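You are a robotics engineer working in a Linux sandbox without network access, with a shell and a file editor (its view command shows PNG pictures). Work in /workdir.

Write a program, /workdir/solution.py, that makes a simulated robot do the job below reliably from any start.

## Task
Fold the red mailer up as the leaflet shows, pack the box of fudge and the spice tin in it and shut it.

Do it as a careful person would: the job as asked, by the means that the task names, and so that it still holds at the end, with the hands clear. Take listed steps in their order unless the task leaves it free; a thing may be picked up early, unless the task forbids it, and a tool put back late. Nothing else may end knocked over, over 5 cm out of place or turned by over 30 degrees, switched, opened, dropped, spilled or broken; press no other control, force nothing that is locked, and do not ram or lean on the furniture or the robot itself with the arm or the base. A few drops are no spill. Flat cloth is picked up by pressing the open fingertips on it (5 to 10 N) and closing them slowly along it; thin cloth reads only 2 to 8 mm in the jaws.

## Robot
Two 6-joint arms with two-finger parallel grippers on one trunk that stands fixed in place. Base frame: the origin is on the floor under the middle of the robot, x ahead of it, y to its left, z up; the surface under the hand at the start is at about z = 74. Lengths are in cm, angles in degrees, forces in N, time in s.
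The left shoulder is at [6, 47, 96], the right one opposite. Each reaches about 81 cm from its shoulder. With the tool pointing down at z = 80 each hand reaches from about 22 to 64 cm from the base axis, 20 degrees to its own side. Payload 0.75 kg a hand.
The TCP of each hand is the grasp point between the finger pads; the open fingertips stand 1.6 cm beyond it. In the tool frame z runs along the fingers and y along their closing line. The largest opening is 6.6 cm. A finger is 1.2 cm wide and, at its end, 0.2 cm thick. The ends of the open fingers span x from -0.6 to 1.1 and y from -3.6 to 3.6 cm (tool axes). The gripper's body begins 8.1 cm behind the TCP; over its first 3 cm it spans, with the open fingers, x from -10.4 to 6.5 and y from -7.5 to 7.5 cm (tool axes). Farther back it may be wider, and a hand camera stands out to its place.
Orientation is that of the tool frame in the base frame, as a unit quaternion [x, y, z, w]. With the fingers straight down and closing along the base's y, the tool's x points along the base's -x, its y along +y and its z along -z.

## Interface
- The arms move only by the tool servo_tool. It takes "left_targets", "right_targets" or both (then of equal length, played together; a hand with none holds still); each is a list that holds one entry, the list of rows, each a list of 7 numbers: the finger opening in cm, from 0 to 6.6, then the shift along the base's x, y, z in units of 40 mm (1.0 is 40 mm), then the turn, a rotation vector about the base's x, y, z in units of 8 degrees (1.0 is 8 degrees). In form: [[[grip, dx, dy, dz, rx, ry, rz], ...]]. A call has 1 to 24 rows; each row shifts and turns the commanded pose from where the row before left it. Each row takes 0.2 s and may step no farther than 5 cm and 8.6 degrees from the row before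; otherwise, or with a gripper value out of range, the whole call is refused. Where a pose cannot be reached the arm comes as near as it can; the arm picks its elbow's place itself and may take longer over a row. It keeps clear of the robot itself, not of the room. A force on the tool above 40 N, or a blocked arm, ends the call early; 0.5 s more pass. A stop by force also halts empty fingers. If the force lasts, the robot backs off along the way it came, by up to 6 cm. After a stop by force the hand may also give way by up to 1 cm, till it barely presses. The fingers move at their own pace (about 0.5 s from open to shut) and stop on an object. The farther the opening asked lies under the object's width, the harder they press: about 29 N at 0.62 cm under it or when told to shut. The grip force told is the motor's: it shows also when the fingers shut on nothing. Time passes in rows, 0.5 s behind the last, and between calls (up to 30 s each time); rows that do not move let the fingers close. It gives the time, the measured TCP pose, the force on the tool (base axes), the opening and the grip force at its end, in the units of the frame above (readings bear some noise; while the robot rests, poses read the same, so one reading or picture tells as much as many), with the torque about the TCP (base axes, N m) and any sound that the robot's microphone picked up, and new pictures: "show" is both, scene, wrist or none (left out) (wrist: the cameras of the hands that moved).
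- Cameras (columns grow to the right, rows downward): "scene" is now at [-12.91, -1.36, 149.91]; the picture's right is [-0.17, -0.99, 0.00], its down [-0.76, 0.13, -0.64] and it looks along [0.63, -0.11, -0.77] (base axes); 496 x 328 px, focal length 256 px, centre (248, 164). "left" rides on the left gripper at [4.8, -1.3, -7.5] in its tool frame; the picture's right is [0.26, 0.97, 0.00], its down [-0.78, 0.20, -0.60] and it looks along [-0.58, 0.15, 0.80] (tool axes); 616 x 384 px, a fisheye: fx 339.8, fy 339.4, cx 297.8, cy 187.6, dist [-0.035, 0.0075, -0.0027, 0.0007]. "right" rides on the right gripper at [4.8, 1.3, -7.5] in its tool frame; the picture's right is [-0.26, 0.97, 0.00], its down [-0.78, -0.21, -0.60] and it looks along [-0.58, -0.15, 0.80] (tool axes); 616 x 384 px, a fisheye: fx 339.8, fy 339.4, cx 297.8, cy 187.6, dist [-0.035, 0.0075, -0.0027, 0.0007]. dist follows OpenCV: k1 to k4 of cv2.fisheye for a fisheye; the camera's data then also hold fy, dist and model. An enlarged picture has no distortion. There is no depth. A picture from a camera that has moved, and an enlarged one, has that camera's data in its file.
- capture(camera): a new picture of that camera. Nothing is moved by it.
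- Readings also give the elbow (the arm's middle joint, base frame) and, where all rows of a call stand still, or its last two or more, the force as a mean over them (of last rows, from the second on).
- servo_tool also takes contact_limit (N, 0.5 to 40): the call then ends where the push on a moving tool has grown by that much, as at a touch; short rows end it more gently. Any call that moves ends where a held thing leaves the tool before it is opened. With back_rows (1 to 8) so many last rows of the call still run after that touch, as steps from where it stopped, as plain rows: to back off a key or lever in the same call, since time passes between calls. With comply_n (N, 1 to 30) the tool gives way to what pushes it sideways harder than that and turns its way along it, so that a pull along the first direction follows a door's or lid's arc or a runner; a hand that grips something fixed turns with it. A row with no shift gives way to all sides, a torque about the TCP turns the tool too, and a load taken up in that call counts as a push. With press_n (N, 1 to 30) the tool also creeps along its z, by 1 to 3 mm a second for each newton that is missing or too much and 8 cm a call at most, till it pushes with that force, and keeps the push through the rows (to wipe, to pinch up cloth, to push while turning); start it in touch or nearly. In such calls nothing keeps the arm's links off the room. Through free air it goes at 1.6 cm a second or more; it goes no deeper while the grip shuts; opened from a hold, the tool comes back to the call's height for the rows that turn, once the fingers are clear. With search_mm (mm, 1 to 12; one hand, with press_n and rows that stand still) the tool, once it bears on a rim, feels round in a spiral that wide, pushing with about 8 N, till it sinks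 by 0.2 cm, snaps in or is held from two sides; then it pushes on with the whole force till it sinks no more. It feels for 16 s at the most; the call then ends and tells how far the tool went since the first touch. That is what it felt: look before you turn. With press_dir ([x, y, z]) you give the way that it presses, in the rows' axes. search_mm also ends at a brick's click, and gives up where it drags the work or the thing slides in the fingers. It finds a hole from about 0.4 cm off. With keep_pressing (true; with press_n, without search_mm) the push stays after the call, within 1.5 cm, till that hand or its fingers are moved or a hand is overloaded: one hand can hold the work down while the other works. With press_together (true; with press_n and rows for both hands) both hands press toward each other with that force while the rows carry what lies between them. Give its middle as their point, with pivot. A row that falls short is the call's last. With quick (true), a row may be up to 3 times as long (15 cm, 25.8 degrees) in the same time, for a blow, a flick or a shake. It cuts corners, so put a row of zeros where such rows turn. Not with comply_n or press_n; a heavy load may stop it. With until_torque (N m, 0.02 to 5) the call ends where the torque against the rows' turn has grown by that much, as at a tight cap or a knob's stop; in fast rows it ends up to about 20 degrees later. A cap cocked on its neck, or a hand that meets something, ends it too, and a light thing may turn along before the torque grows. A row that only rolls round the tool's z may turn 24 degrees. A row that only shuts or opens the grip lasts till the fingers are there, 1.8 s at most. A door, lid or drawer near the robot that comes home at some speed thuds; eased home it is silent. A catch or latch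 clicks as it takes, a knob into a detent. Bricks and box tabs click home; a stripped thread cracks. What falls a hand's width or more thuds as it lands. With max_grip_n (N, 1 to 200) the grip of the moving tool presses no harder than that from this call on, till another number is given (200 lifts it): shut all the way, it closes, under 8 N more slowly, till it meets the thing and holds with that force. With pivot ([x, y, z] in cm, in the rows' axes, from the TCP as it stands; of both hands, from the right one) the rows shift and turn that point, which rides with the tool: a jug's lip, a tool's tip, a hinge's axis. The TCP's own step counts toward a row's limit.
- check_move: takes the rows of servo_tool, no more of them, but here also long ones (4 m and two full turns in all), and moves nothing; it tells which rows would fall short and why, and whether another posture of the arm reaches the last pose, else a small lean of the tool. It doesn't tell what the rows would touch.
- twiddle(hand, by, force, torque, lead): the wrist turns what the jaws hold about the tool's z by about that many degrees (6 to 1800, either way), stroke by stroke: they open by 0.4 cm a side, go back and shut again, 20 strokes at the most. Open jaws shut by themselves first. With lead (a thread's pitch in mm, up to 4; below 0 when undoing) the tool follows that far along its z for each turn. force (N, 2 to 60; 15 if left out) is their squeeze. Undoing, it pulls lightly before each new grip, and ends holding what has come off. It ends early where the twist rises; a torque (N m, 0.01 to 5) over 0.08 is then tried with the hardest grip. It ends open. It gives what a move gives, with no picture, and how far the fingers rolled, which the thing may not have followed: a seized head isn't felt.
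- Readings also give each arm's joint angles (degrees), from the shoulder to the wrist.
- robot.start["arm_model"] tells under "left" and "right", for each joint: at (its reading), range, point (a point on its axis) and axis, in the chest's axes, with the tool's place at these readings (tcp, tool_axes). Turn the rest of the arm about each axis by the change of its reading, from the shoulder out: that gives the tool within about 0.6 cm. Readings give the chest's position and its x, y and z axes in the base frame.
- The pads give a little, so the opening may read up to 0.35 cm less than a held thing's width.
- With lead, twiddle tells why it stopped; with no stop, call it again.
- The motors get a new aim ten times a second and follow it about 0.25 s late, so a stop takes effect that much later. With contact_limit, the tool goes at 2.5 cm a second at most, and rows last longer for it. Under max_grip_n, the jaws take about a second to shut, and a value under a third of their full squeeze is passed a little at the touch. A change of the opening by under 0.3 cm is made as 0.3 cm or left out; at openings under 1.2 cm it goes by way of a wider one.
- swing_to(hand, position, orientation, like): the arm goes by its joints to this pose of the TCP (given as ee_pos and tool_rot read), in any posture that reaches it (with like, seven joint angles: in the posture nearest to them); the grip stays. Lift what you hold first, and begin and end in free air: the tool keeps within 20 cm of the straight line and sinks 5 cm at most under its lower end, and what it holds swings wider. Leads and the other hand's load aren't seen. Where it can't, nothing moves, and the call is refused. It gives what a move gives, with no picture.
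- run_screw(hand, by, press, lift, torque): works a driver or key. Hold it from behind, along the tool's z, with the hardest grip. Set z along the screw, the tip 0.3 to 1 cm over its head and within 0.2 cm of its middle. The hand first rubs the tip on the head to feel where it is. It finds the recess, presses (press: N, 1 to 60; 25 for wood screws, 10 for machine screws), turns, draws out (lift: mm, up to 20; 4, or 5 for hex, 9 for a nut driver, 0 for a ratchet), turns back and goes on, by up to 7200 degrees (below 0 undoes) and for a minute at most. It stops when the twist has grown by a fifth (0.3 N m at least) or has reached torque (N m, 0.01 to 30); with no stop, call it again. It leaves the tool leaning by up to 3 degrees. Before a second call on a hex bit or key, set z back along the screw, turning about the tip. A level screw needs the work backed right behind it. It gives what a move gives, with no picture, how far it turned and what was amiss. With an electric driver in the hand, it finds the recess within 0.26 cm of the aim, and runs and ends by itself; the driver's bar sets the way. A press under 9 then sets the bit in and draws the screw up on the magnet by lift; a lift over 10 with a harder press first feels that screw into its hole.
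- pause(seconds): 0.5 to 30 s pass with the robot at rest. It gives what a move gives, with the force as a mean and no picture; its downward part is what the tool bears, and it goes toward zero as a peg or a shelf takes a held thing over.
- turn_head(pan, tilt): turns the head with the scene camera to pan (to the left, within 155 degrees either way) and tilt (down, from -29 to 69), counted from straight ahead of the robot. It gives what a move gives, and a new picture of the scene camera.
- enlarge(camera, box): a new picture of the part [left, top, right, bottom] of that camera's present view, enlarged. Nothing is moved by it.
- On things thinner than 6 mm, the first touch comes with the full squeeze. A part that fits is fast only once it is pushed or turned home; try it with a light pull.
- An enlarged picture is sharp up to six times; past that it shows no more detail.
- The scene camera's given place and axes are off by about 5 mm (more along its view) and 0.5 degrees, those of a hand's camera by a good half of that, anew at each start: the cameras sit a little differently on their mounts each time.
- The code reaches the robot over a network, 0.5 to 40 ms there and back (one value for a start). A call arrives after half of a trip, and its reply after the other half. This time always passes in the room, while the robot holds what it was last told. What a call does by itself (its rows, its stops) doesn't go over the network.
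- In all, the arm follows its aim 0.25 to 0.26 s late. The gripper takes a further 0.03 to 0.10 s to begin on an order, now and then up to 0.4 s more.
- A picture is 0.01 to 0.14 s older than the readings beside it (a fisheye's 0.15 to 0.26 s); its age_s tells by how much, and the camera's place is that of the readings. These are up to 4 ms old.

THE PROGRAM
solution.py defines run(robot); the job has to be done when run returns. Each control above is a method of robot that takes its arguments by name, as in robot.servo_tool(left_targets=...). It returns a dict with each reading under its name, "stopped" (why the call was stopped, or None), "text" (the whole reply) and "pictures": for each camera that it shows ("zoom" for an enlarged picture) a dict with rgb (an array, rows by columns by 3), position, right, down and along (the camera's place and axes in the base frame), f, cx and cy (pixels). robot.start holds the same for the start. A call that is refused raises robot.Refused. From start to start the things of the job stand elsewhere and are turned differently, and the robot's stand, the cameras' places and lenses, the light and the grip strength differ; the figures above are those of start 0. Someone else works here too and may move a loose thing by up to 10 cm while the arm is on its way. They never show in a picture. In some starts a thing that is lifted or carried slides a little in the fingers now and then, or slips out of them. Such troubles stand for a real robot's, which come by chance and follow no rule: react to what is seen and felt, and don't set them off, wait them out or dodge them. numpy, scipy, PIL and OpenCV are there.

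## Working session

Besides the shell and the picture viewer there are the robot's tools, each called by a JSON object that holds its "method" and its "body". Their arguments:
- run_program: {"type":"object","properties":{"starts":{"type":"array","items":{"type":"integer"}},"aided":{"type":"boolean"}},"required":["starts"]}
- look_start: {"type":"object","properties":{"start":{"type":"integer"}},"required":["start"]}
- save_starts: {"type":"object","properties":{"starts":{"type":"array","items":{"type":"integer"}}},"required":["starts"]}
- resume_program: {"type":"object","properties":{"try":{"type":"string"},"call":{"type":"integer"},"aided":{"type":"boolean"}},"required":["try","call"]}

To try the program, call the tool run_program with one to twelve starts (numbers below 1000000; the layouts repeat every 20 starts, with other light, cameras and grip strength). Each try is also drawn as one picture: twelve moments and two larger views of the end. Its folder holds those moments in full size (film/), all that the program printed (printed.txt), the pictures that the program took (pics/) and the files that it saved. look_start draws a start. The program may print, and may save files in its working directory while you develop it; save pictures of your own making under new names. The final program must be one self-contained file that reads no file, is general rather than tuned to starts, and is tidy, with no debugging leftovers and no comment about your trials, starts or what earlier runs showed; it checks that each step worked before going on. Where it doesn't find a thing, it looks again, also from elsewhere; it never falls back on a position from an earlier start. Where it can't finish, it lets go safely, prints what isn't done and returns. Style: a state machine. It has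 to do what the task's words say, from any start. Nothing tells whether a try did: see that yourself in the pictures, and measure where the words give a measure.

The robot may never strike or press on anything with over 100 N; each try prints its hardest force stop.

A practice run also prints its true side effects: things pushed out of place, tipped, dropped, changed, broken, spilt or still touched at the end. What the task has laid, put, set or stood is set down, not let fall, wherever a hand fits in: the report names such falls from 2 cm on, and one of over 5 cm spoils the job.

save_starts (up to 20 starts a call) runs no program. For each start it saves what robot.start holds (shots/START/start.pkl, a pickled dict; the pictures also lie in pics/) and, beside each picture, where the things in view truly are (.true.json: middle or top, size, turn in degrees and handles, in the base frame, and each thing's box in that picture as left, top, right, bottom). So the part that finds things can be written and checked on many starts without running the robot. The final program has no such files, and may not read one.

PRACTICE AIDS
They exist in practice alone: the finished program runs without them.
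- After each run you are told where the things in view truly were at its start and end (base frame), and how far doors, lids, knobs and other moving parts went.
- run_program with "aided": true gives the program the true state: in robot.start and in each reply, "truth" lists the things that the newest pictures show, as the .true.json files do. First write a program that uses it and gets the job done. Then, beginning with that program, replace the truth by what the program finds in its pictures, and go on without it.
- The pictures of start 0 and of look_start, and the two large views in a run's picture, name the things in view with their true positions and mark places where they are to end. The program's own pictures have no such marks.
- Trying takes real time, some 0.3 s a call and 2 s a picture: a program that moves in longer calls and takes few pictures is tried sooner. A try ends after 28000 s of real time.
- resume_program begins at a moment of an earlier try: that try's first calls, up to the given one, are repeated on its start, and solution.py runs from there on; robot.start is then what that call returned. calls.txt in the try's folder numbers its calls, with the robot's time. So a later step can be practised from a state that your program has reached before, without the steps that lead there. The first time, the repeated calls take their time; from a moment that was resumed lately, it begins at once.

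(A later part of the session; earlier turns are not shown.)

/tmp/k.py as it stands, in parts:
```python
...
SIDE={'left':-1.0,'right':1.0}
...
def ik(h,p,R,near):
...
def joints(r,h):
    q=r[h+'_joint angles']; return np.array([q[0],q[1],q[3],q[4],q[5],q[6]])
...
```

```bash
cd /workdir/dev; cat ../runs/009*/printed.txt | grep -v '^$' | head -30; cat > cal4.py <<'EOF'
log=pickle.load(open('/workdir/runs/009_start18/sys.pkl','rb'))
prev=None
for l in log[:76]:
    o=f"{l['kind']:5s}"
    for h in SIDE:
        p=np.array(l['r'][h+'_ee_pos']); R=Rot.from_quat(l['r'][h+'_tool_rot']).as_matrix()
        qm=ik(h,p,R,joints(l['r'],h)); qc=l['traj'][h][-1]
        if h=='left' and prev is not None: d=qc-prev; o+=f' {d[np.abs(d).argmax()]:5.1f}'
        if h=='left': prev=qc
        o+=' |'+' '.join(f'{x:5.1f}' for x in qm-qc)
    print(o)
EOF
cat lib0.py kin.py model.py cal4.py > /tmp/k.py; timeout 600 python3 /tmp/k.py
```

```text
/workdir/runs/009_start18
/workdir/runs/009_start38
/workdir/runs/009_start53
start |  0.0   0.0   0.0   0.0   0.0   0.0 |  0.0   0.0   0.0   0.0   0.0   0.0
pause   0.0 | -0.0   0.0  -0.1  -0.0   0.0  -0.0 |  0.0   0.0  -0.0   0.0   0.0   0.0
zero    0.0 | -0.0   0.0  -0.1  -0.0   0.1  -0.0 | -0.0   0.0  -0.1  -0.0   0.0  -0.0
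big    32.3 | -0.1   0.5   0.2   0.4   0.4  -0.6 | -0.1   0.8  -0.5   0.5   0.7  -0.4
j0      3.0 | -0.7   0.2   0.5   0.6   0.0  -0.8 | -0.4   0.7  -0.4   0.6   0.6  -0.4
j0      1.0 | -0.7   0.3   0.4   0.5   0.2  -0.8 | -0.7   0.7  -0.4   0.7   0.6  -0.6
j0     -1.0 | -0.2   0.2   0.4   0.6   0.4  -1.0 | -0.1   0.6  -0.4   0.6   0.6  -0.6
j0     -1.0 | -0.1   0.2   0.5   0.4   0.2  -0.7 | -0.1   0.6  -0.4   0.7   0.6  -0.4
j0     -1.0 | -0.2   0.2   0.4   0.5   0.3  -0.7 | -0.2   0.5  -0.3   0.7   0.6  -0.6
j0     -3.0 | -0.3   0.2   0.5   0.4   0.1  -0.8 |  0.0   0.5  -0.3   0.7   0.6  -0.4
j0      1.0 | -0.4   0.2   0.5   0.4   0.1  -0.6 | -0.2   0.4  -0.2   0.6   0.5  -0.2
j0      1.0 | -0.6   0.1   0.5   0.4   0.2  -0.6 | -0.3   0.4  -0.1   0.7   0.5  -0.2
j1      3.0 | -0.6  -1.3   0.5   0.5   0.1  -0.6 | -0.3  -1.4   0.0   0.7   0.3  -0.5
j1      1.0 | -0.5  -1.4   0.6   0.6  -0.0  -0.7 | -0.4  -1.5   0.1   0.8   0.3  -0.6
j1     -1.0 | -0.4  -0.3   0.6   0.5   0.2  -0.5 | -0.3  -0.4   0.1   0.8   0.5  -0.6
j1     -1.0 | -0.3   0.6   0.7   0.4   0.1  -0.4 | -0.3   0.6   0.1   0.7   0.4  -0.4
j1     -1.0 | -0.3   0.6   0.7   0.6   0.0  -0.5 | -0.3   0.9   0.0   0.8   0.6  -0.5
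j1     -3.0 | -0.2   0.7   0.6   0.5   0.1  -0.4 | -0.3   0.6   0.0   0.8   0.5  -0.3
j1      1.0 | -0.3  -0.3   0.5   0.5   0.2  -0.4 | -0.3  -0.4   0.1   0.8   0.4  -0.3
j1      1.0 | -0.3  -1.4   0.6   0.6   0.0  -0.4 | -0.2  -1.1   0.1   0.7   0.5  -0.4
j2      3.0 | -0.2  -1.4   0.5   0.5  -0.1  -0.3 | -0.2  -1.2  -0.3   0.6   0.5  -0.4
j2      1.0 | -0.2  -1.3   0.1   0.4   0.1  -0.2 | -0.3  -1.1  -0.5   0.7   0.4  -0.5
j2     -1.0 | -0.2  -1.3   1.0   0.4   0.2  -0.2 | -0.3  -1.0   0.5   0.8   0.5  -0.5
j2     -1.0 | -0.3  -1.2   0.9   0.5   0.2  -0.4 | -0.2  -1.0   0.5   0.7   0.5  -0.4
j2     -1.0 | -0.3  -1.3   1.1   0.5   0.2  -0.4 | -0.3  -1.0   0.7   0.7   0.5  -0.5
j2     -3.0 | -0.2  -1.1   0.8   0.5   0.3  -0.3 | -0.3  -1.0   0.9   0.7   0.6  -0.4
j2      1.0 | -0.2  -1.2   0.3   0.6   0.0  -0.4 | -0.3  -1.0  -0.2   0.7   0.5  -0.3
j2      1.0 | -0.2  -1.1   0.4   0.6   0.1  -0.4 | -0.4  -1.0  -0.4   0.8   0.5  -0.6
j3      3.0 | -0.2  -1.1   0.5   0.2   0.0  -0.5 | -0.4  -1.0  -0.3   0.5   0.5  -0.7
j3      1.0 | -0.2  -1.2   0.6  -0.0  -0.1  -0.5 | -0.4  -0.9  -0.3   0.4   0.6  -0.6
j3     -1.0 | -0.3  -1.2   0.7   0.8  -0.0  -0.4 | -0.4  -0.9  -0.3   0.8   0.5  -0.6
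j3     -1.0 | -0.4  -1.2   0.7   0.9  -0.1  -0.6 | -0.4  -0.9  -0.2   1.2   0.5  -0.5
j3     -1.0 | -0.3  -1.1   0.7   0.5  -0.0  -0.6 | -0.3  -0.8  -0.2   0.7   0.6  -0.5
j3     -3.0 | -0.5  -1.1   0.6   1.1   0.3  -0.9 | -0.3  -0.9  -0.2   0.8   0.5  -0.5
j3      1.0 | -0.4  -1.1   0.6   0.3   0.1  -0.8 | -0.3  -0.8  -0.2   0.6   0.5  -0.7
j3      1.0 | -0.5  -1.0   0.5   0.4  -0.1  -0.8 | -0.3  -0.8  -0.2   0.4   0.6  -0.3
j4      3.0 | -0.5  -1.1   0.7   0.5  -0.5  -0.8 | -0.3  -0.9  -0.1   0.7   0.3  -0.5
j4      1.0 | -0.5  -1.1   0.6   0.5  -0.3  -0.8 | -0.3  -0.9  -0.1   0.7   0.4  -0.5
j4     -1.0 | -0.5  -1.1   0.6   0.5   0.7  -0.8 | -0.3  -0.8  -0.1   0.7   0.8  -0.5
j4     -1.0 | -0.4  -1.0   0.5   0.4   0.4  -0.7 | -0.3  -0.8  -0.2   0.7   0.8  -0.4
j4     -1.0 | -0.4  -1.0   0.5   0.5   0.5  -0.8 | -0.3  -0.8  -0.2   0.8   1.0  -0.5
j4     -3.0 | -0.5  -1.0   0.6   0.5   0.1  -0.7 | -0.3  -0.8  -0.1   0.8   1.0  -0.4
j4      1.0 | -0.4  -1.0   0.7   0.5  -0.4  -0.8 | -0.3  -0.8  -0.1   0.7  -0.0  -0.5
j4      1.0 | -0.3  -1.0   0.8   0.5  -0.4  -0.6 | -0.3  -0.8  -0.0   0.8  -0.0  -0.4
j5      3.0 | -0.3  -1.0   0.7   0.2  -0.1  -0.6 | -0.3  -0.8   0.1   0.6  -0.0  -0.6
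j5      1.0 | -0.3  -0.9   0.6   0.4  -0.0  -0.9 | -0.3  -0.8   0.0   0.5   0.1  -0.5
j5     -1.0 | -0.3  -0.9   0.7   0.4  -0.0  -0.4 | -0.3  -0.8  -0.0   0.6   0.4   0.0
j5     -1.0 | -0.3  -1.0   0.7   0.5   0.1  -0.6 | -0.3  -0.8   0.0   0.9   0.4  -0.8
j5     -1.0 | -0.3  -1.0   0.7   0.5   0.1  -0.4 | -0.3  -0.7  -0.0   0.7   0.5   0.1
j5     -3.0 | -0.4  -1.0   0.7   0.5   0.1  -0.0 | -0.3  -0.8   0.1   0.6   0.3   0.0
j5      1.0 | -0.4  -1.0   0.7   0.6   0.1  -0.8 | -0.4  -0.8   0.1   0.9   0.3  -1.0
j5      1.0 | -0.3  -1.0   0.8   0.5  -0.3  -0.7 | -0.2  -0.7  -0.0   0.6   0.5  -0.7
pause   0.0 | -0.3  -1.0   0.7   0.5  -0.2  -0.6 | -0.2  -0.7   0.1   0.6   0.4  -0.7
pause   0.0 | -0.3  -0.9   0.9   0.5  -0.4  -0.6 | -0.2  -0.8   0.1   0.6   0.4  -0.7
big   -55.0 | -0.6  -0.6   0.8   0.4   0.5   0.1 | -0.4  -0.5   0.9   0.7   0.3   0.2
j3      3.0 | -0.5  -0.5   0.7   0.7   0.6  -0.5 | -0.4  -0.4   0.5   0.7   0.6   0.2
j3      1.0 | -0.4  -0.5   0.7   0.5   0.4  -0.2 | -0.4  -0.1   0.2   0.6   0.7   0.1
j3     -1.0 | -0.5  -0.5   0.7   1.0   0.4  -0.3 | -0.4  -0.1   0.2   1.2   0.6   0.2
j3     -1.0 | -0.4  -0.5   0.7   1.2   0.3  -0.2 | -0.4   0.1   0.0   1.1   0.9   0.1
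j3     -1.0 | -0.5  -0.5   0.8   0.9   0.4  -0.4 | -0.4   0.1  -0.0   0.9   1.0   0.1
j3     -3.0 | -0.4  -0.4   0.6   0.9   0.4  -0.1 | -0.4   0.0   0.1   0.9   0.8   0.2
j3      1.0 | -0.4  -0.4   0.5   0.3   0.6  -0.0 | -0.4   0.1  -0.0   0.6   1.0  -0.1
j3      1.0 | -0.4  -0.2   0.2   0.5   0.8  -0.3 | -0.4   0.1   0.0   0.6   0.9   0.1
j4      3.0 | -0.4  -0.3   0.4   0.7  -0.1   0.0 | -0.4   0.1   0.1   0.9   0.4   0.2
j4      1.0 | -0.4  -0.3   0.3   0.8   0.2  -0.1 | -0.4   0.2  -0.1   0.8   0.6   0.3
j4     -1.0 | -0.4  -0.3   0.4   0.9   0.6  -0.2 | -0.4   0.1  -0.2   0.7   1.3   0.6
j4     -1.0 | -0.4  -0.2   0.3   0.8   0.7  -0.3 | -0.4   0.1  -0.1   0.7   1.5   0.4
j4     -1.0 | -0.4  -0.2   0.3   0.8   1.0  -0.1 | -0.4   0.2  -0.2   0.9   1.2   0.2
j4     -3.0 | -0.4  -0.2   0.3   0.8   0.8  -0.0 | -0.4   0.2  -0.3   0.8   0.9   0.2
j4      1.0 | -0.4  -0.2   0.5   0.8   0.2  -0.2 | -0.4   0.1  -0.1   0.8   0.4   0.1
j4      1.0 | -0.4  -0.2   0.6   0.8   0.0  -0.1 | -0.3   0.1  -0.0   0.7   0.6   0.3
j5      3.0 | -0.4  -0.2   0.7   0.9   0.3  -0.8 | -0.4   0.2  -0.1   0.8   0.8  -0.4
j5      1.0 | -0.4  -0.2   0.7   0.9   0.4  -0.5 | -0.3   0.1  -0.0   0.7   0.7   0.1
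j5     -1.0 | -0.4  -0.2   0.7   0.9   0.4  -0.1 | -0.4   0.2  -0.1   0.7   0.8   0.8
j5     -1.0 | -0.4  -0.2   0.7   0.8   0.3   0.0 | -0.4   0.2  -0.1   0.9   0.8   0.3
j5     -1.0 | -0.4  -0.2   0.7   0.8   0.3   0.0 | -0.3   0.2  -0.2   0.7   1.0   0.6
```

```bash
cd /workdir/dev; ls; cat lib0.py kin.py watchdog.py
```

```text
cal1.py
cal2.py
cal3.py
cal4.py
e1.py
e2.py
e3.py
e4.py
e5.py
e6.py
e7.py
gr.py
kin.py
lib0.py
model.py
mont.py
rect.py
watchdog.py
import numpy as np, cv2, json, pickle, time
from scipy.spatial.transform import Rotation as Rot
np.set_printoptions(precision=2, suppress=True, linewidth=200)
def unit(v):
    v=np.asarray(v,float); return v/np.linalg.norm(v)
def rot(axis,deg): return Rot.from_rotvec(unit(axis)*np.radians(deg)).as_matrix()
def frame(z,y):
    z=unit(z); y=np.asarray(y,float); y=unit(y-z*(y@z)); return np.column_stack([np.cross(y,z),y,z])
DOWN=frame([0,0,-1],[0,1,0])
class Bot:
    def __init__(s,robot):
        s.r=robot; s.last=robot.start; s.cmd={}; s.grip={}
        for h in ('left','right'):
            s.cmd[h]=s.pose(h); s.grip[h]=min(6.6,s.last[h+'_grip_width'])
    def pose(s,h):
        return np.array(s.last[h+'_ee_pos']), Rot.from_quat(s.last[h+'_tool_rot']).as_matrix()
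    def rows(s,h,p,R,g,n):
        p0,R0=s.cmd[h]
        d=(np.asarray(p)-p0)/n/4; w=np.degrees(Rot.from_matrix(R@R0.T).as_rotvec())/n/8
        return [[float(g),*map(float,d),*map(float,w)]]*n
    def go(s,step=3.0,turn=8.0,show=None,hold=0,kw={},**tg):
        T={}
        n=1
        for h,t in tg.items():
            p=s.cmd[h][0] if t[0] is None else np.asarray(t[0],float)
            R=s.cmd[h][1] if len(t)<2 or t[1] is None else t[1]
            g=s.grip[h] if len(t)<3 or t[2] is None else t[2]
            T[h]=(p,R,g)
            n=max(n,int(np.ceil(np.linalg.norm(p-s.cmd[h][0])/step)),int(np.ceil(np.degrees(Rot.from_matrix(R@s.cmd[h][1].T).magnitude())/turn)))
        rows={h:s.rows(h,*T[h],n)+[[float(T[h][2]),0,0,0,0,0,0]]*hold for h in T}
        n+=hold
        for i in range(0,n,24):
            a={h+'_targets':[rows[h][i:i+24]] for h in T}
            if show and i+24>=n: a['show']=show
            s.last=s.r.servo_tool(**a,**kw)
            if s.last['stopped']: print('STOPPED',s.last['stopped']); break
        for h in T:
            s.cmd[h]=T[h][:2]; s.grip[h]=T[h][2]
            if kw.get('press_n'): s.cmd[h]=s.pose(h)
        if s.last['stopped']:
            for h in s.cmd: s.cmd[h]=s.pose(h)
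        for l in s.last['text'].split('\n'):
            if not any(l.startswith(k) for k in ('t:','left_','right_','chest','head','left joints','right joints')): print('   >>',l)
        return s.last
    def say(s,tag=''):
        o=f"{tag} t={s.last['t']}"
        for h in ('left','right'):
            p,R=s.pose(h); pc,Rc=s.cmd[h]
            o+=f" | {h[0]} p={p} e={p-pc} er={np.degrees(Rot.from_matrix(R@Rc.T).as_rotvec()).round(1)} F={np.array(s.last[h+'_wrist_force'])} g={s.last[h+'_grip_width']}"
        print(o)
    def zoom(s,centre,radius,cam='scene'):
        c=s.scene
        d=np.asarray(centre)-c['position']; z=d@c['along']
        x=c['cx']+c['f']*(d@c['right'])/z; y=c['cy']+c['f']*(d@c['down'])/z; r=c['f']*radius/z
        box=[max(0,x-r*1.5),max(0,y-r),min(496,x+r*1.5),min(328,y+r)]
        return s.r.enlarge(camera='scene',box=[int(round(b)) for b in box])
def truth(r):
    return {t['name'].replace('red mailer ',''):t for t in r.get('truth',[])}
def mframe(T):
    m=T['red mailer']; return np.array([*m['centre'][:2],74.0]), rot([0,0,1],m['yaw'])
def report(r,tag=''):
    T=truth(r); o=tag
    if 'red mailer' in T: m=T['red mailer']; o+=f" M={m['centre']} {m['yaw']} tilt {m['tilt']}"
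    for n in sorted(T):
        if 'now' in T[n] and abs(T[n]['now'])>0.5: o+=f" | {n} {T[n]['now']}"
    print(o)
TIP=np.array([0.25,0,1.6])
def path(b,h,pts,g=None,show=None,**kw):
    """pts: list of (p,R)"""
    rows=[]
    g=b.grip[h] if g is None else g
    for p,R in pts:
        rows+=b.rows(h,p,R,g,1); b.cmd[h]=(np.array(p),R)
    b.grip[h]=g
    for i in range(0,len(rows),24):
        a={h+'_targets':[rows[i:i+24]]}
        if show and i+24>=len(rows): a['show']=show
        b.last=b.r.servo_tool(**a,**kw)
        if b.last['stopped']: print('STOPPED',b.last['stopped']); break
    if b.last['stopped']:
        for k in b.cmd: b.cmd[k]=b.pose(k)
    elif kw.get('press_n'): b.cmd[h]=b.pose(h)
    return b.last
# ---- kinematics
SIDE={'left':-1.0,'right':1.0}
SHOULDER={'left':np.array([6,47,96.]),'right':np.array([6,-47,96.])}
UPPER=np.array([6.0,0,30.0]); FORE=30.0; HAND=20.0
T0=np.array([[0,0,1],[0,1,0],[-1,0,0.]])
LIM=np.array([[-175,175],[-104,70],[2,178],[-175,175],[-105,126],[-175,175.]])
def Rx(a):
    a=np.radians(a);c,s=np.cos(a),np.sin(a); return np.array([[1,0,0],[0,c,-s],[0,s,c]])
def Ry(a):
    a=np.radians(a);c,s=np.cos(a),np.sin(a); return np.array([[c,0,s],[0,1,0],[-s,0,c]])
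def Rz(a):
    a=np.radians(a);c,s=np.cos(a),np.sin(a); return np.array([[c,-s,0],[s,c,0],[0,0,1]])
def chain(h,q):
    s=SIDE[h]; A=Rz(s*q[0]); B=A@Ry(q[1]); C=B@Ry(q[2]-90); D=C@Rx(s*q[3]); E=D@Ry(q[4]); F=E@Rx(s*q[5])
    sh=SHOULDER[h]; el=sh+B@UPPER; wr=el+C[:,0]*FORE; p=wr+E[:,0]*HAND
    axes=np.array([s*A[:,2],A[:,1],A[:,1],s*C[:,0],D[:,1],s*E[:,0]]); pts=np.array([sh,sh,el,wr,wr,wr])
    return p,F@T0,axes,pts
def fk(h,q): return chain(h,q)[:2]
def ik(h,p,R,near):
    s=SIDE[h]; w=p-HAND*R[:,2]-SHOULDER[h]
    psi=np.degrees(np.arctan2(w[1],w[0])); r=np.hypot(w[0],w[1]); d=np.hypot(r,w[2]); a=np.linalg.norm(UPPER)
    if d>a+FORE-0.05: return None
    el=np.degrees(np.arctan2(w[2],r)); up=el+np.degrees(np.arccos((a*a+d*d-FORE**2)/(2*a*d))); fo=el-np.degrees(np.arccos((FORE**2+d*d-a*a)/(2*FORE*d)))
    q2=np.degrees(np.arctan2(UPPER[2],UPPER[0]))-up; q3=90-fo-q2
    Wm=(Rz(psi)@Ry(-fo)).T@R@T0.T
    b=np.degrees(np.arccos(np.clip(Wm[0,0],-1,1))); a1=np.degrees(np.arctan2(Wm[1,0],-Wm[2,0])); a2=np.degrees(np.arctan2(Wm[0,1],Wm[0,2]))
    best=None
    for q4,q5,q6 in ((a1,b,a2),(a1+180,-b,a2+180)):
        q=np.array([s*psi,q2,q3,s*q4,q5,s*q6])
        for i in (3,5): q[i]=near[i]+(q[i]-near[i]+180)%360-180
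        if best is None or np.abs(q-near).sum()<np.abs(best-near).sum(): best=q
    return best
def joints(r,h):
    q=r[h+'_joint angles']; return np.array([q[0],q[1],q[3],q[4],q[5],q[6]])

# ---- development watchdog
import signal, faulthandler, sys, traceback
_run=run
def run(robot):
    limit=globals().get('WALL',900)
    def boom(*a): raise TimeoutError('wall limit')
    try:
        signal.signal(signal.SIGALRM,boom); signal.alarm(limit)
    except ValueError: print('no alarm')
    try: faulthandler.dump_traceback_later(limit+90,exit=True,file=open('hang.txt','w'))
    except Exception as e: print('no faulthandler',e)
    try: _run(robot)
    except BaseException: traceback.print_exc(file=sys.stdout)
    finally:
        signal.alarm(0); faulthandler.cancel_dump_traceback_later()
        if 'finish' in globals(): finish()
    print('\n'*800)
```

```bash
cd /workdir/dev; cat model.py cal1.py cal2.py e7.py; ls ../runs
```

```text
# ---- mailer model
THICK=0.28
def _mirror(pts): return [(-u,v) for u,v in pts]
def _both(half): return half+_mirror(half)[::-1]
def build_panels():
    P={}
    P['base']=(None,None,None,_both([(8.83,-5.4),(8.83,5.4)]))
    P['front']=('base',(0,-5.4),(-1,0),_both([(0.4,-10.85),(0.85,-11.2),(1.1,-11.9),(8.48,-11.9),(8.48,-5.4)]))
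    P['back']=('base',(0,5.4),(1,0),_both([(8.48,5.4),(8.48,11.9)]))
    P['lid']=('back',(0,11.9),(1,0),_both([(7.75,11.9),(7.75,22.38)]))
    P['flap']=('lid',(0,22.38),(1,0),_both([(7.25,22.38),(7.25,26.1),(7.05,27.0),(6.6,27.65),(5.95,28.1),(5.1,28.28)]))
    for s,n in ((1,'R'),(-1,'L')):
        m=lambda pts:[(s*u,v) for u,v in pts]
        ear=[(8.48,5.75),(13.1,5.75),(13.45,6.1),(13.45,10.1),(11.0,11.55),(8.48,11.65)]
        P['earB'+n]=('back',(s*8.48,0),(0,-s),m(ear))
        P['earF'+n]=('front',(s*8.48,0),(0,-s),m([(u,-v) for u,v in ear]))
        P['outer'+n]=('base',(s*8.83,0),(0,-s),m([(8.83,-5.52),(15.33,-5.52),(15.33,5.52),(8.83,5.52)]))
        P['top'+n]=('outer'+n,(s*15.33,0),(0,-s),m([(15.33,-5.12),(16.02,-5.12),(16.02,5.12),(15.33,5.12)]))
        P['inner'+n]=('top'+n,(s*16.02,0),(0,-s),m([(16.02,-5.12),(22.28,-4.85),(22.28,4.85),(16.02,5.12)]))
        P['wing'+n]=('lid',(s*7.75,0),(0,-s),m([(7.75,12.2),(8.6,12.35),(9.7,12.85),(11.0,13.85),(12.2,15.1),(13.3,16.55),(13.3,19.8),(7.75,21.75)]))
    return P
PANELS=build_panels()
def panel_poses(ang):
    out={}
    for n,(par,pv,ax,_) in PANELS.items():
        if par is None: out[n]=(np.eye(3),np.array([0,0,THICK/2])); continue
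        Rp,tp=out[par]; R=Rot.from_rotvec(np.radians(ang.get(n,0.0))*np.array([*ax,0.0])).as_matrix(); c=np.array([*pv,0.0])
        out[n]=(Rp@R,tp+Rp@(c-R@c))
    return out
def project(cam,P):
    d=np.asarray(P)-cam['position']; x,y,z=d@cam['right'],d@cam['down'],d@cam['along']
    if cam.get('model')=='fisheye':
        r=np.hypot(x,y)+1e-9; t=np.arctan2(r,z); k=cam['dist']; t2=t*t
        s=t*(1+t2*(k[0]+t2*(k[1]+t2*(k[2]+t2*k[3]))))/r
        return np.stack([cam['cx']+cam['f']*x*s,cam['cy']+cam['fy']*y*s],-1)-0.5
    z=np.maximum(z,1e-3)
    return np.stack([cam['cx']+cam['f']*x/z,cam['cy']+cam['f']*y/z],-1)-0.5
def moved(cam,x):
    R=Rot.from_rotvec(np.radians(x[3:6])).as_matrix(); c=dict(cam)
    c['position']=np.asarray(cam['position'])+x[:3]
    for k in ('right','down','along'): c[k]=R@np.asarray(cam[k])
    return c
def flat_outline(step=0.5):
    polys={n:np.array(p[3],'f4') for n,p in PANELS.items()}
    pts,nrm=[],[]
    def add(poly,sign,test):
        area=cv2.contourArea(np.array(poly,'f4'),True)
        for a,b in zip(poly,np.roll(poly,-1,0)):
            L=np.linalg.norm(b-a); t=(b-a)/L; n=sign*np.sign(area)*np.array([t[1],-t[0]])
            k=max(1,int(L/step))
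            for f in (np.arange(k)+0.5)/k:
                p=a+(b-a)*f
                if test and any(cv2.pointPolygonTest(q,tuple(map(float,p+n*0.45)),False)>=0 for q in polys.values()): continue
                if test and abs(p[0])>22 and 1.5<abs(p[1])<4.2: continue
                pts.append([*p,THICK]); nrm.append([*n,0])
    for p in polys.values(): add(p.astype(float),1,True)
    return np.array(pts),np.array(nrm)
def redness(rgb):
    f=cv2.GaussianBlur(rgb.astype('f4'),(0,0),0.7)
    return (f[...,0]-f[...,1])/(f[...,0]+f[...,1]+20)
def sample(img,xy):
    return cv2.remap(img,xy[...,0].astype('f4'),xy[...,1].astype('f4'),cv2.INTER_LINEAR,borderMode=cv2.BORDER_CONSTANT,borderValue=np.nan)
import sys
from scipy.optimize import least_squares
OP,ON=flat_outline()
def fit_cam(pic,c,M,dbg=None):
    rgb=pic['rgb']; red=redness(rgb); f=cv2.GaussianBlur(rgb.astype('f4'),(0,0),0.7)
    P=c+OP@M.T; N=ON@M.T
    x=np.zeros(6)
    for it,rng in enumerate((45,40,30,20,12,8,5,4,4)):
        cam=moved(pic,x); a=project(cam,P); n=project(cam,P+0.05*N)-a; t=project(cam,P+0.05*np.cross([0,0,1],N))-a
        t/=np.linalg.norm(t,axis=1,keepdims=True); n-=t*(n*t).sum(1,keepdims=True); n/=np.linalg.norm(n,axis=1,keepdims=True)
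        s=np.arange(-rng-4,rng+4.1,0.5); xy=a[:,None]+s[None,:,None]*n[:,None]
        R=sample(red,xy); G=sample(f[...,1],xy); Rr=sample(f[...,0],xy)
        g=R[:,:-4]-R[:,4:]; g=g[:,6:-6]; k=np.arange(g.shape[1])
        inn=R[:,k+2]; out=R[:,k+14]
        ok=(inn>0.22)&(out<0.1)&(G[:,k+14]>1.06*Rr[:,k+14])&(G[:,k+14]>60)
        sc=np.where(ok,np.nan_to_num(g),0)*np.exp(-0.5*(s[k+8]/(rng*0.8))**2)
        j=sc.argmax(1); good=sc.max(1)>0.04
        if good.sum()<30: return None
        # half-way crossing
        off=s[j+8].copy()
        for i in np.where(good)[0]:
            seg=R[i,j[i]+2:j[i]+15]; mid=(seg[0]+seg[-1])/2; m=np.argmax(seg<mid)
            if m>0: off[i]=s[j[i]+2+m-1]+0.5*(seg[m-1]-mid)/(seg[m-1]-seg[m])
        tgt=a+off[:,None]*n
        def res(y):
            r=((project(moved(pic,y),P[good])-tgt[good])*n[good]).sum(1)
            return np.r_[r,y[:3]/3*(2 if it<3 else 0.1),y[3:]/5*(2 if it<3 else 0.1)]
        sol=least_squares(res,x,loss='cauchy',f_scale=max(1,rng/5)); x=sol.x
    r=res(x)[:-6]; J=sol.jac; cov=np.linalg.inv(J.T@J)
    if dbg:
        im=rgb[...,::-1].copy()
        for p in project(moved(pic,x),P): cv2.circle(im,tuple(np.round(p).astype(int)),1,(0,255,255),-1)
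        for p in project(pic,P): cv2.circle(im,tuple(np.round(p).astype(int)),1,(255,0,0),-1)
        cv2.imwrite(dbg,im)
    return x,good.sum(),np.median(np.abs(r)),cov
out=[]
for run in ('008_start18','008_start5'):
    log=pickle.load(open(f'/workdir/runs/{run}/cal.pkl','rb'))
    for i,l in enumerate(log):
        if l['kind']!='pic': continue
        for h in SIDE:
            pic=l['r']['pictures'][h]; r=fit_cam(pic,*l['M'],dbg=f'/tmp/f_{run}_{i:02d}{h}.png')
            if r is None: print('fail'); continue
            x,n,e,cov=r; p=np.array(l['r'][h+'_ee_pos']); R=Rot.from_quat(l['r'][h+'_tool_rot']).as_matrix(); q=joints(l['r'],h)
            dR=Rot.from_rotvec(np.radians(x[3:])).as_matrix(); pt=pic['position']+x[:3]+dR@(p-pic['position'])
            print(run,i,h,n,round(e,2),'dp',pt-p,'dr',x[3:],'q',q.round(0),'dq',ik(h,pt,dR@R,q)-q if ik(h,pt,dR@R,q) is not None else None)
            out.append(dict(run=run,h=h,q=q,p=p,R=R,pt=pt,Rt=dR@R,n=n,e=e,cov=cov,x=x,cam={k:v for k,v in pic.items() if k!='rgb'}))
pickle.dump(out,open('/tmp/fits.pkl','wb'))
from scipy.optimize import least_squares
F=pickle.load(open('/tmp/fits.pkl','rb'))
def grav(h,q):
    p,R,ax,pts=chain(h,q)
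    # rough masses: upper arm, forearm, hand
    ms=[(0.93,(pts[1]+pts[2])/2*1.0+0.2*(pts[2]-pts[1]),2),(0.93,(pts[2]+pts[3])/2,4),(0.12,pts[3]+0.2*(p-pts[3]),5),(0.8,p+R@[-1.5,0,-9],6)]
    t=np.zeros(6)
    for m,c,k in ms:
        for j in range(k): t[j]+=ax[j]@np.cross((c-pts[j])/100,[0,0,-9.81*m])
    return t
for run in ('008_start18','008_start5'):
  for h in SIDE:
    D=[f for f in F if f['run']==run and f['h']==h]
    for d in D:
        d['qq']=ik(h,d['p'],d['R'],d['q']); d['g']=grav(h,d['qq'])
        d['W']=np.linalg.cholesky(np.linalg.inv(d['cov']*0.6**2+np.diag([0.015**2]*3+[0.05**2]*3))).T
    for useg in (0,1):
        def res(x,raw=False):
            out=[]
            for d in D:
                p,R=fk(h,d['qq']+x[:6]+useg*x[12:18]*d['g'])
                Rm=Rot.from_rotvec(np.radians(x[9:12])).as_matrix()
                cp=p+R@(d['R'].T@(d['cam']['position']-d['p'])+x[6:9]); dR=R@Rm@d['R'].T
                e=np.r_[cp-d['cam']['position'],np.degrees(Rot.from_matrix(dR).as_rotvec())]
                cc=d['cam']['position']-[32,12,74]
                e+=np.r_[x[18]-np.radians(x[20])*cc[1],x[19]+np.radians(x[20])*cc[0],0,0,0,x[20]]
                e-=d['x']
                out.append(e if raw else d['W']@e)
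            if raw: return np.array(out)
            return np.r_[np.concatenate(out),x[:6]/3,x[6:9]/0.3,x[9:12]/0.4,x[12:18]/1,x[18:20]/0.04,x[20]/0.3]
        s=least_squares(res,np.zeros(21),loss='soft_l1')
        print(run,h,useg,'off',s.x[:6],'mount',s.x[6:12],'comp',s.x[12:18],'m',s.x[18:],'rms',np.sqrt((res(s.x,True)**2).mean(0)))
print('friction')
for run in ('008_start18','008_start5'):
    log=pickle.load(open(f'/workdir/runs/{run}/cal.pkl','rb'))
    for h in SIDE:
        prev=None; A=[]
        for l in log:
            qm=joints(l['r'],h); qm=ik(h,np.array(l['r'][h+'_ee_pos']),Rot.from_quat(l['r'][h+'_tool_rot']).as_matrix(),qm); qc=ik(h,*l['cmd'][h],qm)
            if prev is not None: A.append((qc-prev,qm-qc,grav(h,qm),l['kind']))
            prev=qc
        if run=='008_start18':
            for a in A[:14]: print(h,a[3],'dq',a[0].round(1),'err',a[1])
        for j in range(6):
            X=np.array([[1,-np.sign(a[0][j]),a[2][j]] for a in A if abs(a[0][j])>4]); y=np.array([a[1][j] for a in A if abs(a[0][j])>4])
            c=np.linalg.lstsq(X,y,rcond=None)[0]; print(run,h,j,len(y),c,np.std(y-X@c).round(2))
import os
WALL=600
log=[]
def finish(): pickle.dump(log,open('sys.pkl','wb'))
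def run(robot):
    b=Bot(robot); num=int(os.getcwd().split('start')[-1]); print(os.getcwd())
    rng=np.random.default_rng(num)
    qc={h:ik(h,*b.cmd[h],joints(b.last,h)) for h in SIDE}
    def rec(kind,traj):
        log.append(dict(kind=kind,traj=traj,r={k:v for k,v in b.last.items() if k not in('pictures','truth')}))
    rec('start',{h:[qc[h]] for h in SIDE})
    def jmove(tg,n,kind):
        a={}; traj={}
        for h in SIDE:
            rows=[]; traj[h]=[]
            for f in (np.arange(n)+1)/n:
                q=qc[h]+(tg[h]-qc[h])*f; p,R=fk(h,q); rows+=b.rows(h,p,R,6.6,1); b.cmd[h]=(p,R); traj[h].append(q)
            a[h+'_targets']=[rows]; qc[h]=tg[h].copy()
        b.last=robot.servo_tool(**a); rec(kind,traj)
        if b.last['stopped'] or 'reach' in b.last['text']: print(b.last['text'])
    b.last=robot.pause(seconds=2); rec('pause',{h:[qc[h]] for h in SIDE})
    jmove(dict(qc),1,'zero')
    for base in ([25,10,105,0,65,25],[25,22,85,45,70,-30],[22,0,120,-50,45,50]):
        base=np.array(base,float)
        jmove({h:base for h in SIDE},24,'big')
        if num<20:
            for j in range(6):
                if base[3]!=0 and j<3: continue
                for d in (3,1,-1,-1,-1,-3,1,1):
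                    e=np.zeros(6); e[j]=d; jmove({h:qc[h]+e for h in SIDE},2,f'j{j}')
        else:
            for k in range(14):
                jmove({h:base+rng.uniform(-1,1,6)*[5,5,6,10,10,15] for h in SIDE},7,'rand')
        for t in (1,3):
            b.last=robot.pause(seconds=t); rec('pause',{h:[qc[h]] for h in SIDE})
002_start10
003_start17
004_start13
005_start18
006_start18
007_start18
008_start13
008_start18
008_start5
009_start18
009_start38
009_start53
```

View /workdir/start0/pics/000_scene.png

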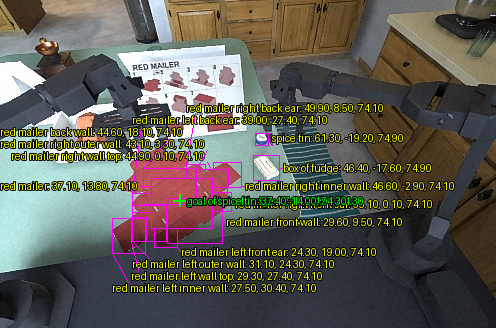

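```bash
cd /workdir/dev; cat e4.py e5.py; grep -v '^$' ../runs/007_start18/printed.txt | cut -c1-260 | head -80
```

```text
def run(robot):
    b=Bot(robot); b.scene=robot.start['pictures']['scene']
    c,M=mframe(truth(robot.start))
    W=lambda u,v,z: c+M@np.array([u,v,z])
    U,V,Z=M.T
    RR=frame(-Z,-U)
    tip=np.array([0.25,3.4,1.6])
    RL=rot(V,-50)@frame(-Z,-U)
    print(RL)
    b.go(right=(W(11,0,6),RR,0),left=(W(-25,0,8)-RL@tip,RL,6.6)); b.say('above')
    b.go(right=(W(11,0,2),),left=(W(-25,0,2)-RL@tip,),step=1.5); b.say('near')
    b.go(right=(None,),hold=8,kw=dict(press_n=8,keep_pressing=True)); b.say('press')
    b.go(left=(None,),hold=15,kw=dict(press_n=3,press_dir=[0,0,-1]),show='wrist'); b.say('press')
    report(b.zoom(W(-15,0,0),14))
    for i in range(6):
        b.go(left=(b.cmd['left'][0]+0.8*U,),step=0.2,kw=dict(press_n=3,press_dir=[0,0,-1]),show='wrist'); b.say('in')
        report(b.last)
    report(b.zoom(W(-15,0,0),14))
    for i in range(4):
        b.go(left=(b.cmd['left'][0]+0.8*Z+0.2*U,),step=0.2,show='wrist'); b.say('lift')
        report(b.last)
    report(b.zoom(W(-15,0,0),14))
def run(robot):
    b=Bot(robot); b.scene=robot.start['pictures']['scene']
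    c,M=mframe(truth(robot.start))
    W=lambda u,v,z: c+M@np.array([u,v,z])
    U,V,Z=M.T
    RR=frame(-Z,-U)
    tip=np.array([0.25,3.4,1.6])
    RL=rot(V,-35)@frame(-Z,-U)
    b.go(right=(W(10,8.3,6),RR,0),left=(W(-15.5,8.3,8)-RL@tip,RL,6.6)); b.say('above')
    b.go(right=(W(10,8.3,2),),left=(W(-15.5,8.3,1)-RL@tip,),step=1.5); b.say('near')
    b.go(right=(None,),hold=8,kw=dict(press_n=15,keep_pressing=True)); b.say('press')
    b.go(left=(None,),hold=8,kw=dict(press_n=2,press_dir=[0,0,-1]),show='wrist'); b.say('press')
    b.go(left=(None,),hold=20,kw=dict(press_n=5,press_dir=list(U)),show='wrist'); b.say('edge')
    report(b.zoom(W(-10,8,0),10))
    p0=b.pose('left')[0]+RL@tip
    print('tip in mailer',M.T@(p0-c))
    L=5.0
    hinge=p0+L*U
    arc=lambda a,r: hinge+r*(-U*np.cos(np.radians(a))+Z*np.sin(np.radians(a)))
    def rest(tag):
        for k in range(2):
            robot.pause(seconds=1+3*k); report(b.zoom(W(-10,8,0),10),tag)
    off=0.4*U+0.6*Z
    for a0 in (0,10,20):
        path(b,'left',[(arc(a,L)+off-RL@tip,RL) for a in np.linspace(a0+2,a0+10,5)],show='wrist'); b.say('lift'); report(b.last)
    b.go(left=(b.cmd['left'][0]-2.5*U,),show='wrist'); report(b.last); rest('after lift')
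    for A in (45,70,90,110,130,150):
        b.go(left=(arc(5,7)-RL@tip,RL,0.0),hold=2)
        t=TIP
        b.go(left=(arc(3,6.5)-RL@t,RL,0.0),step=1)
        b.go(left=(arc(3,4)-RL@t,RL,0.0),step=0.5)
        pts=[]
        for a in np.arange(5,A+1,5):
            R=rot(V,min(35,max(0,a-45)*0.6))@RL
            pts.append((arc(a,4)-R@t,R))
        path(b,'left',pts); b.say('folded'); report(b.zoom(W(-10,8,0),10),f'at {A}')
        path(b,'left',pts[::-1][::2]+[(arc(3,4)-RL@t,RL),(arc(3,7)-RL@t,RL)])
        rest(f'after {A}')
above t=2.3 | l p=[45.25 25.27 85.62] e=[-0.35  0.21  0.36] er=[-0.2  0.3  0.4] F=[-2.7  0.5  0.4] g=6.6 | r p=[40.03  1.67 80.06] e=[-0.01 -0.42  0.06] er=[-0.  -0.3  0.3] F=[-5.2 -6.2 -0.2] g=0.0
near t=3.9 | l p=[45.5  25.13 78.85] e=[-0.1   0.07  0.59] er=[-0.9 -0.   0.4] F=[-0.1  0.3  1. ] g=6.6 | r p=[40.07  1.94 76.68] e=[ 0.03 -0.15  0.68] er=[ 0.4 -0.6  0.1] F=[1.3 0.9 1.3] g=0.0
press t=6.2 | l p=[45.45 25.08 78.76] e=[-0.15  0.02  0.5 ] er=[-0.8  0.1  0.5] F=[ 0.5 -0.2  1.2] g=6.6 | r p=[40.21  2.17 76.04] e=[0. 0. 0.] er=[0. 0. 0.] F=[-4.1 -6.8 14.1] g=0.0
press t=8.5 | l p=[45.37 25.09 77.6 ] e=[0. 0. 0.] er=[0. 0. 0.] F=[0.4 0.1 0.8] g=6.6 | r p=[40.23  2.2  76.04] e=[0.02 0.03 0.  ] er=[ 0.1 -0.   0. ] F=[-1.8 -4.1 18.1] g=0.0
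edge t=13.2 | l p=[44.97 23.53 77.42] e=[0. 0. 0.] er=[0. 0. 0.] F=[-2.7  6.   7.1] g=6.6 | r p=[40.24  2.2  76.04] e=[0.03 0.03 0.  ] er=[ 0.1 -0.1 -0. ] F=[-2.8 -4.7 15.6] g=0.0
 M=[34.4, 13.9, 74.2] -103.0 tilt 0
tip in mailer [-13.87   8.03   0.16]
lift t=14.9 | l p=[44.66 23.55 77.39] e=[-0.2   0.48 -1.5 ] er=[ 0.8  1.2 -0.1] F=[ 2.   5.5 -1.6] g=6.6 | r p=[40.23  2.21 76.05] e=[0.02 0.04 0.01] er=[ 0.1 -0.   0.1] F=[-3.6 -6.5 14.8] g=0.0
 M=[34.4, 13.9, 74.2] -103.0 tilt 0
lift t=16.4 | l p=[44.31 22.69 78.18] e=[-0.5  -0.16 -1.55] er=[ 0.6  1.2 -0.5] F=[ 2.  -1.1 -2.3] g=6.6 | r p=[40.23  2.21 76.05] e=[0.02 0.04 0.01] er=[ 0.1 -0.   0.1] F=[-2.  -4.9 14.6] g=0.0
 M=[34.4, 13.9, 74.2] -103.0 tilt 0 | left back ear 0.6
lift t=18.0 | l p=[44.24 22.34 78.91] e=[-0.49 -0.15 -1.61] er=[ 0.3  1.2 -0.3] F=[ 1.4 -1.6 -3.4] g=6.6 | r p=[40.24  2.22 76.05] e=[0.03 0.05 0.01] er=[ 0.1 -0.   0.1] F=[-3.7 -7.3 15.1] g=0.0
 M=[34.4, 13.9, 74.2] -103.0 tilt 0 | left back ear 0.6
 M=[34.4, 13.9, 74.2] -103.0 tilt 0 | left back ear 0.6
after lift M=[34.4, 13.9, 74.2] -103.0 tilt 0 | left back ear 0.6
after lift M=[34.4, 13.9, 74.2] -103.0 tilt 0 | left back ear 0.6
folded t=31.1 | l p=[44.52 23.81 76.69] e=[-0.59 -0.32 -1.61] er=[ 0.4  1.5 -0.4] F=[ 1.8 -0.8 -2.6] g=0.0 | r p=[40.26  2.25 76.04] e=[0.05 0.08 0.  ] er=[ 0.2 -0.   0. ] F=[ -5.7 -10.2  15.2] g=0.0
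at 45 M=[34.4, 13.9, 74.2] -103.0 tilt 0
after 45 M=[34.4, 14.0, 74.2] -103.0 tilt 0
after 45 M=[34.4, 14.0, 74.2] -103.0 tilt 0
folded t=47.0 | l p=[44.   22.27 77.75] e=[-0.7  -0.07 -1.67] er=[ 0.6  2.2 -0.8] F=[ 1.5 -1.1 -1. ] g=0.0 | r p=[40.32  2.27 76.06] e=[0.11 0.1  0.02] er=[ 0.2 -0.1  0. ] F=[ 1.2  1.2 15.5] g=0.0
at 70 M=[34.4, 14.0, 74.2] -103.0 tilt 0
after 70 M=[34.4, 14.0, 74.2] -103.0 tilt 0
after 70 M=[34.4, 14.0, 74.2] -103.0 tilt 0
folded t=63.7 | l p=[43.69 20.67 78.22] e=[-0.63 -0.02 -1.52] er=[ 0.5  1.9 -0.8] F=[-1.6  0.1 -1.2] g=0.0 | r p=[40.3   2.17 76.03] e=[ 0.09  0.   -0.01] er=[ 0.2 -0.1  0. ] F=[-0.4  0.2 15.4] g=0.0
at 90 M=[34.4, 13.8, 74.2] -103.0 tilt 0
after 90 M=[34.4, 13.8, 74.2] -103.0 tilt 0
after 90 M=[34.4, 13.8, 74.2] -103.0 tilt 0
folded t=81.7 | l p=[43.86 18.92 79.22] e=[-0.1  -0.22 -0.3 ] er=[-0.3  0.2 -0.8] F=[-2.9  2.2  1.3] g=0.0 | r p=[40.31  2.17 76.03] e=[ 0.1   0.   -0.01] er=[ 0.2 -0.1  0. ] F=[-1.6 -4.4 15.1] g=0.0
at 110 M=[34.6, 13.9, 74.2] -104.0 tilt 0
after 110 M=[34.6, 13.9, 74.2] -104.0 tilt 0
after 110 M=[34.6, 13.9, 74.2] -104.0 tilt 0
folded t=101.4 | l p=[43.47 17.72 78.55] e=[-0.22 -0.25 -0.27] er=[ 0.   0.3 -1. ] F=[-3.   2.5  1. ] g=0.0 | r p=[40.38  2.09 76.03] e=[ 0.17 -0.08 -0.01] er=[ 0.1 -0.1 -0.1] F=[-2.8 -6.9 16.5] g=0.0
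at 130 M=[34.7, 13.8, 74.2] -104.0 tilt 0 | left back ear 4.9
after 130 M=[34.7, 13.9, 74.2] -104.0 tilt 0 | left back ear 4.6
after 130 M=[34.7, 13.9, 74.2] -104.0 tilt 0 | left back ear 4.6
folded t=122.3 | l p=[43.4  16.98 77.56] e=[-0.09 -0.12 -0.2 ] er=[-0.   0.8 -1. ] F=[-2.8  1.9  2.9] g=0.0 | r p=[40.47  1.97 76.05] e=[ 0.26 -0.2   0.01] er=[-0.1 -0.2 -0.2] F=[ 0.3 -1.8 17.1] g=0.0
at 150 M=[35.2, 13.8, 74.2] -106.0 tilt 0 | left back ear 154.9
after 150 M=[35.2, 13.8, 74.2] -106.0 tilt 0 | left back ear 81.0
after 150 M=[35.2, 13.8, 74.2] -106.0 tilt 0 | left back ear 81.0
```

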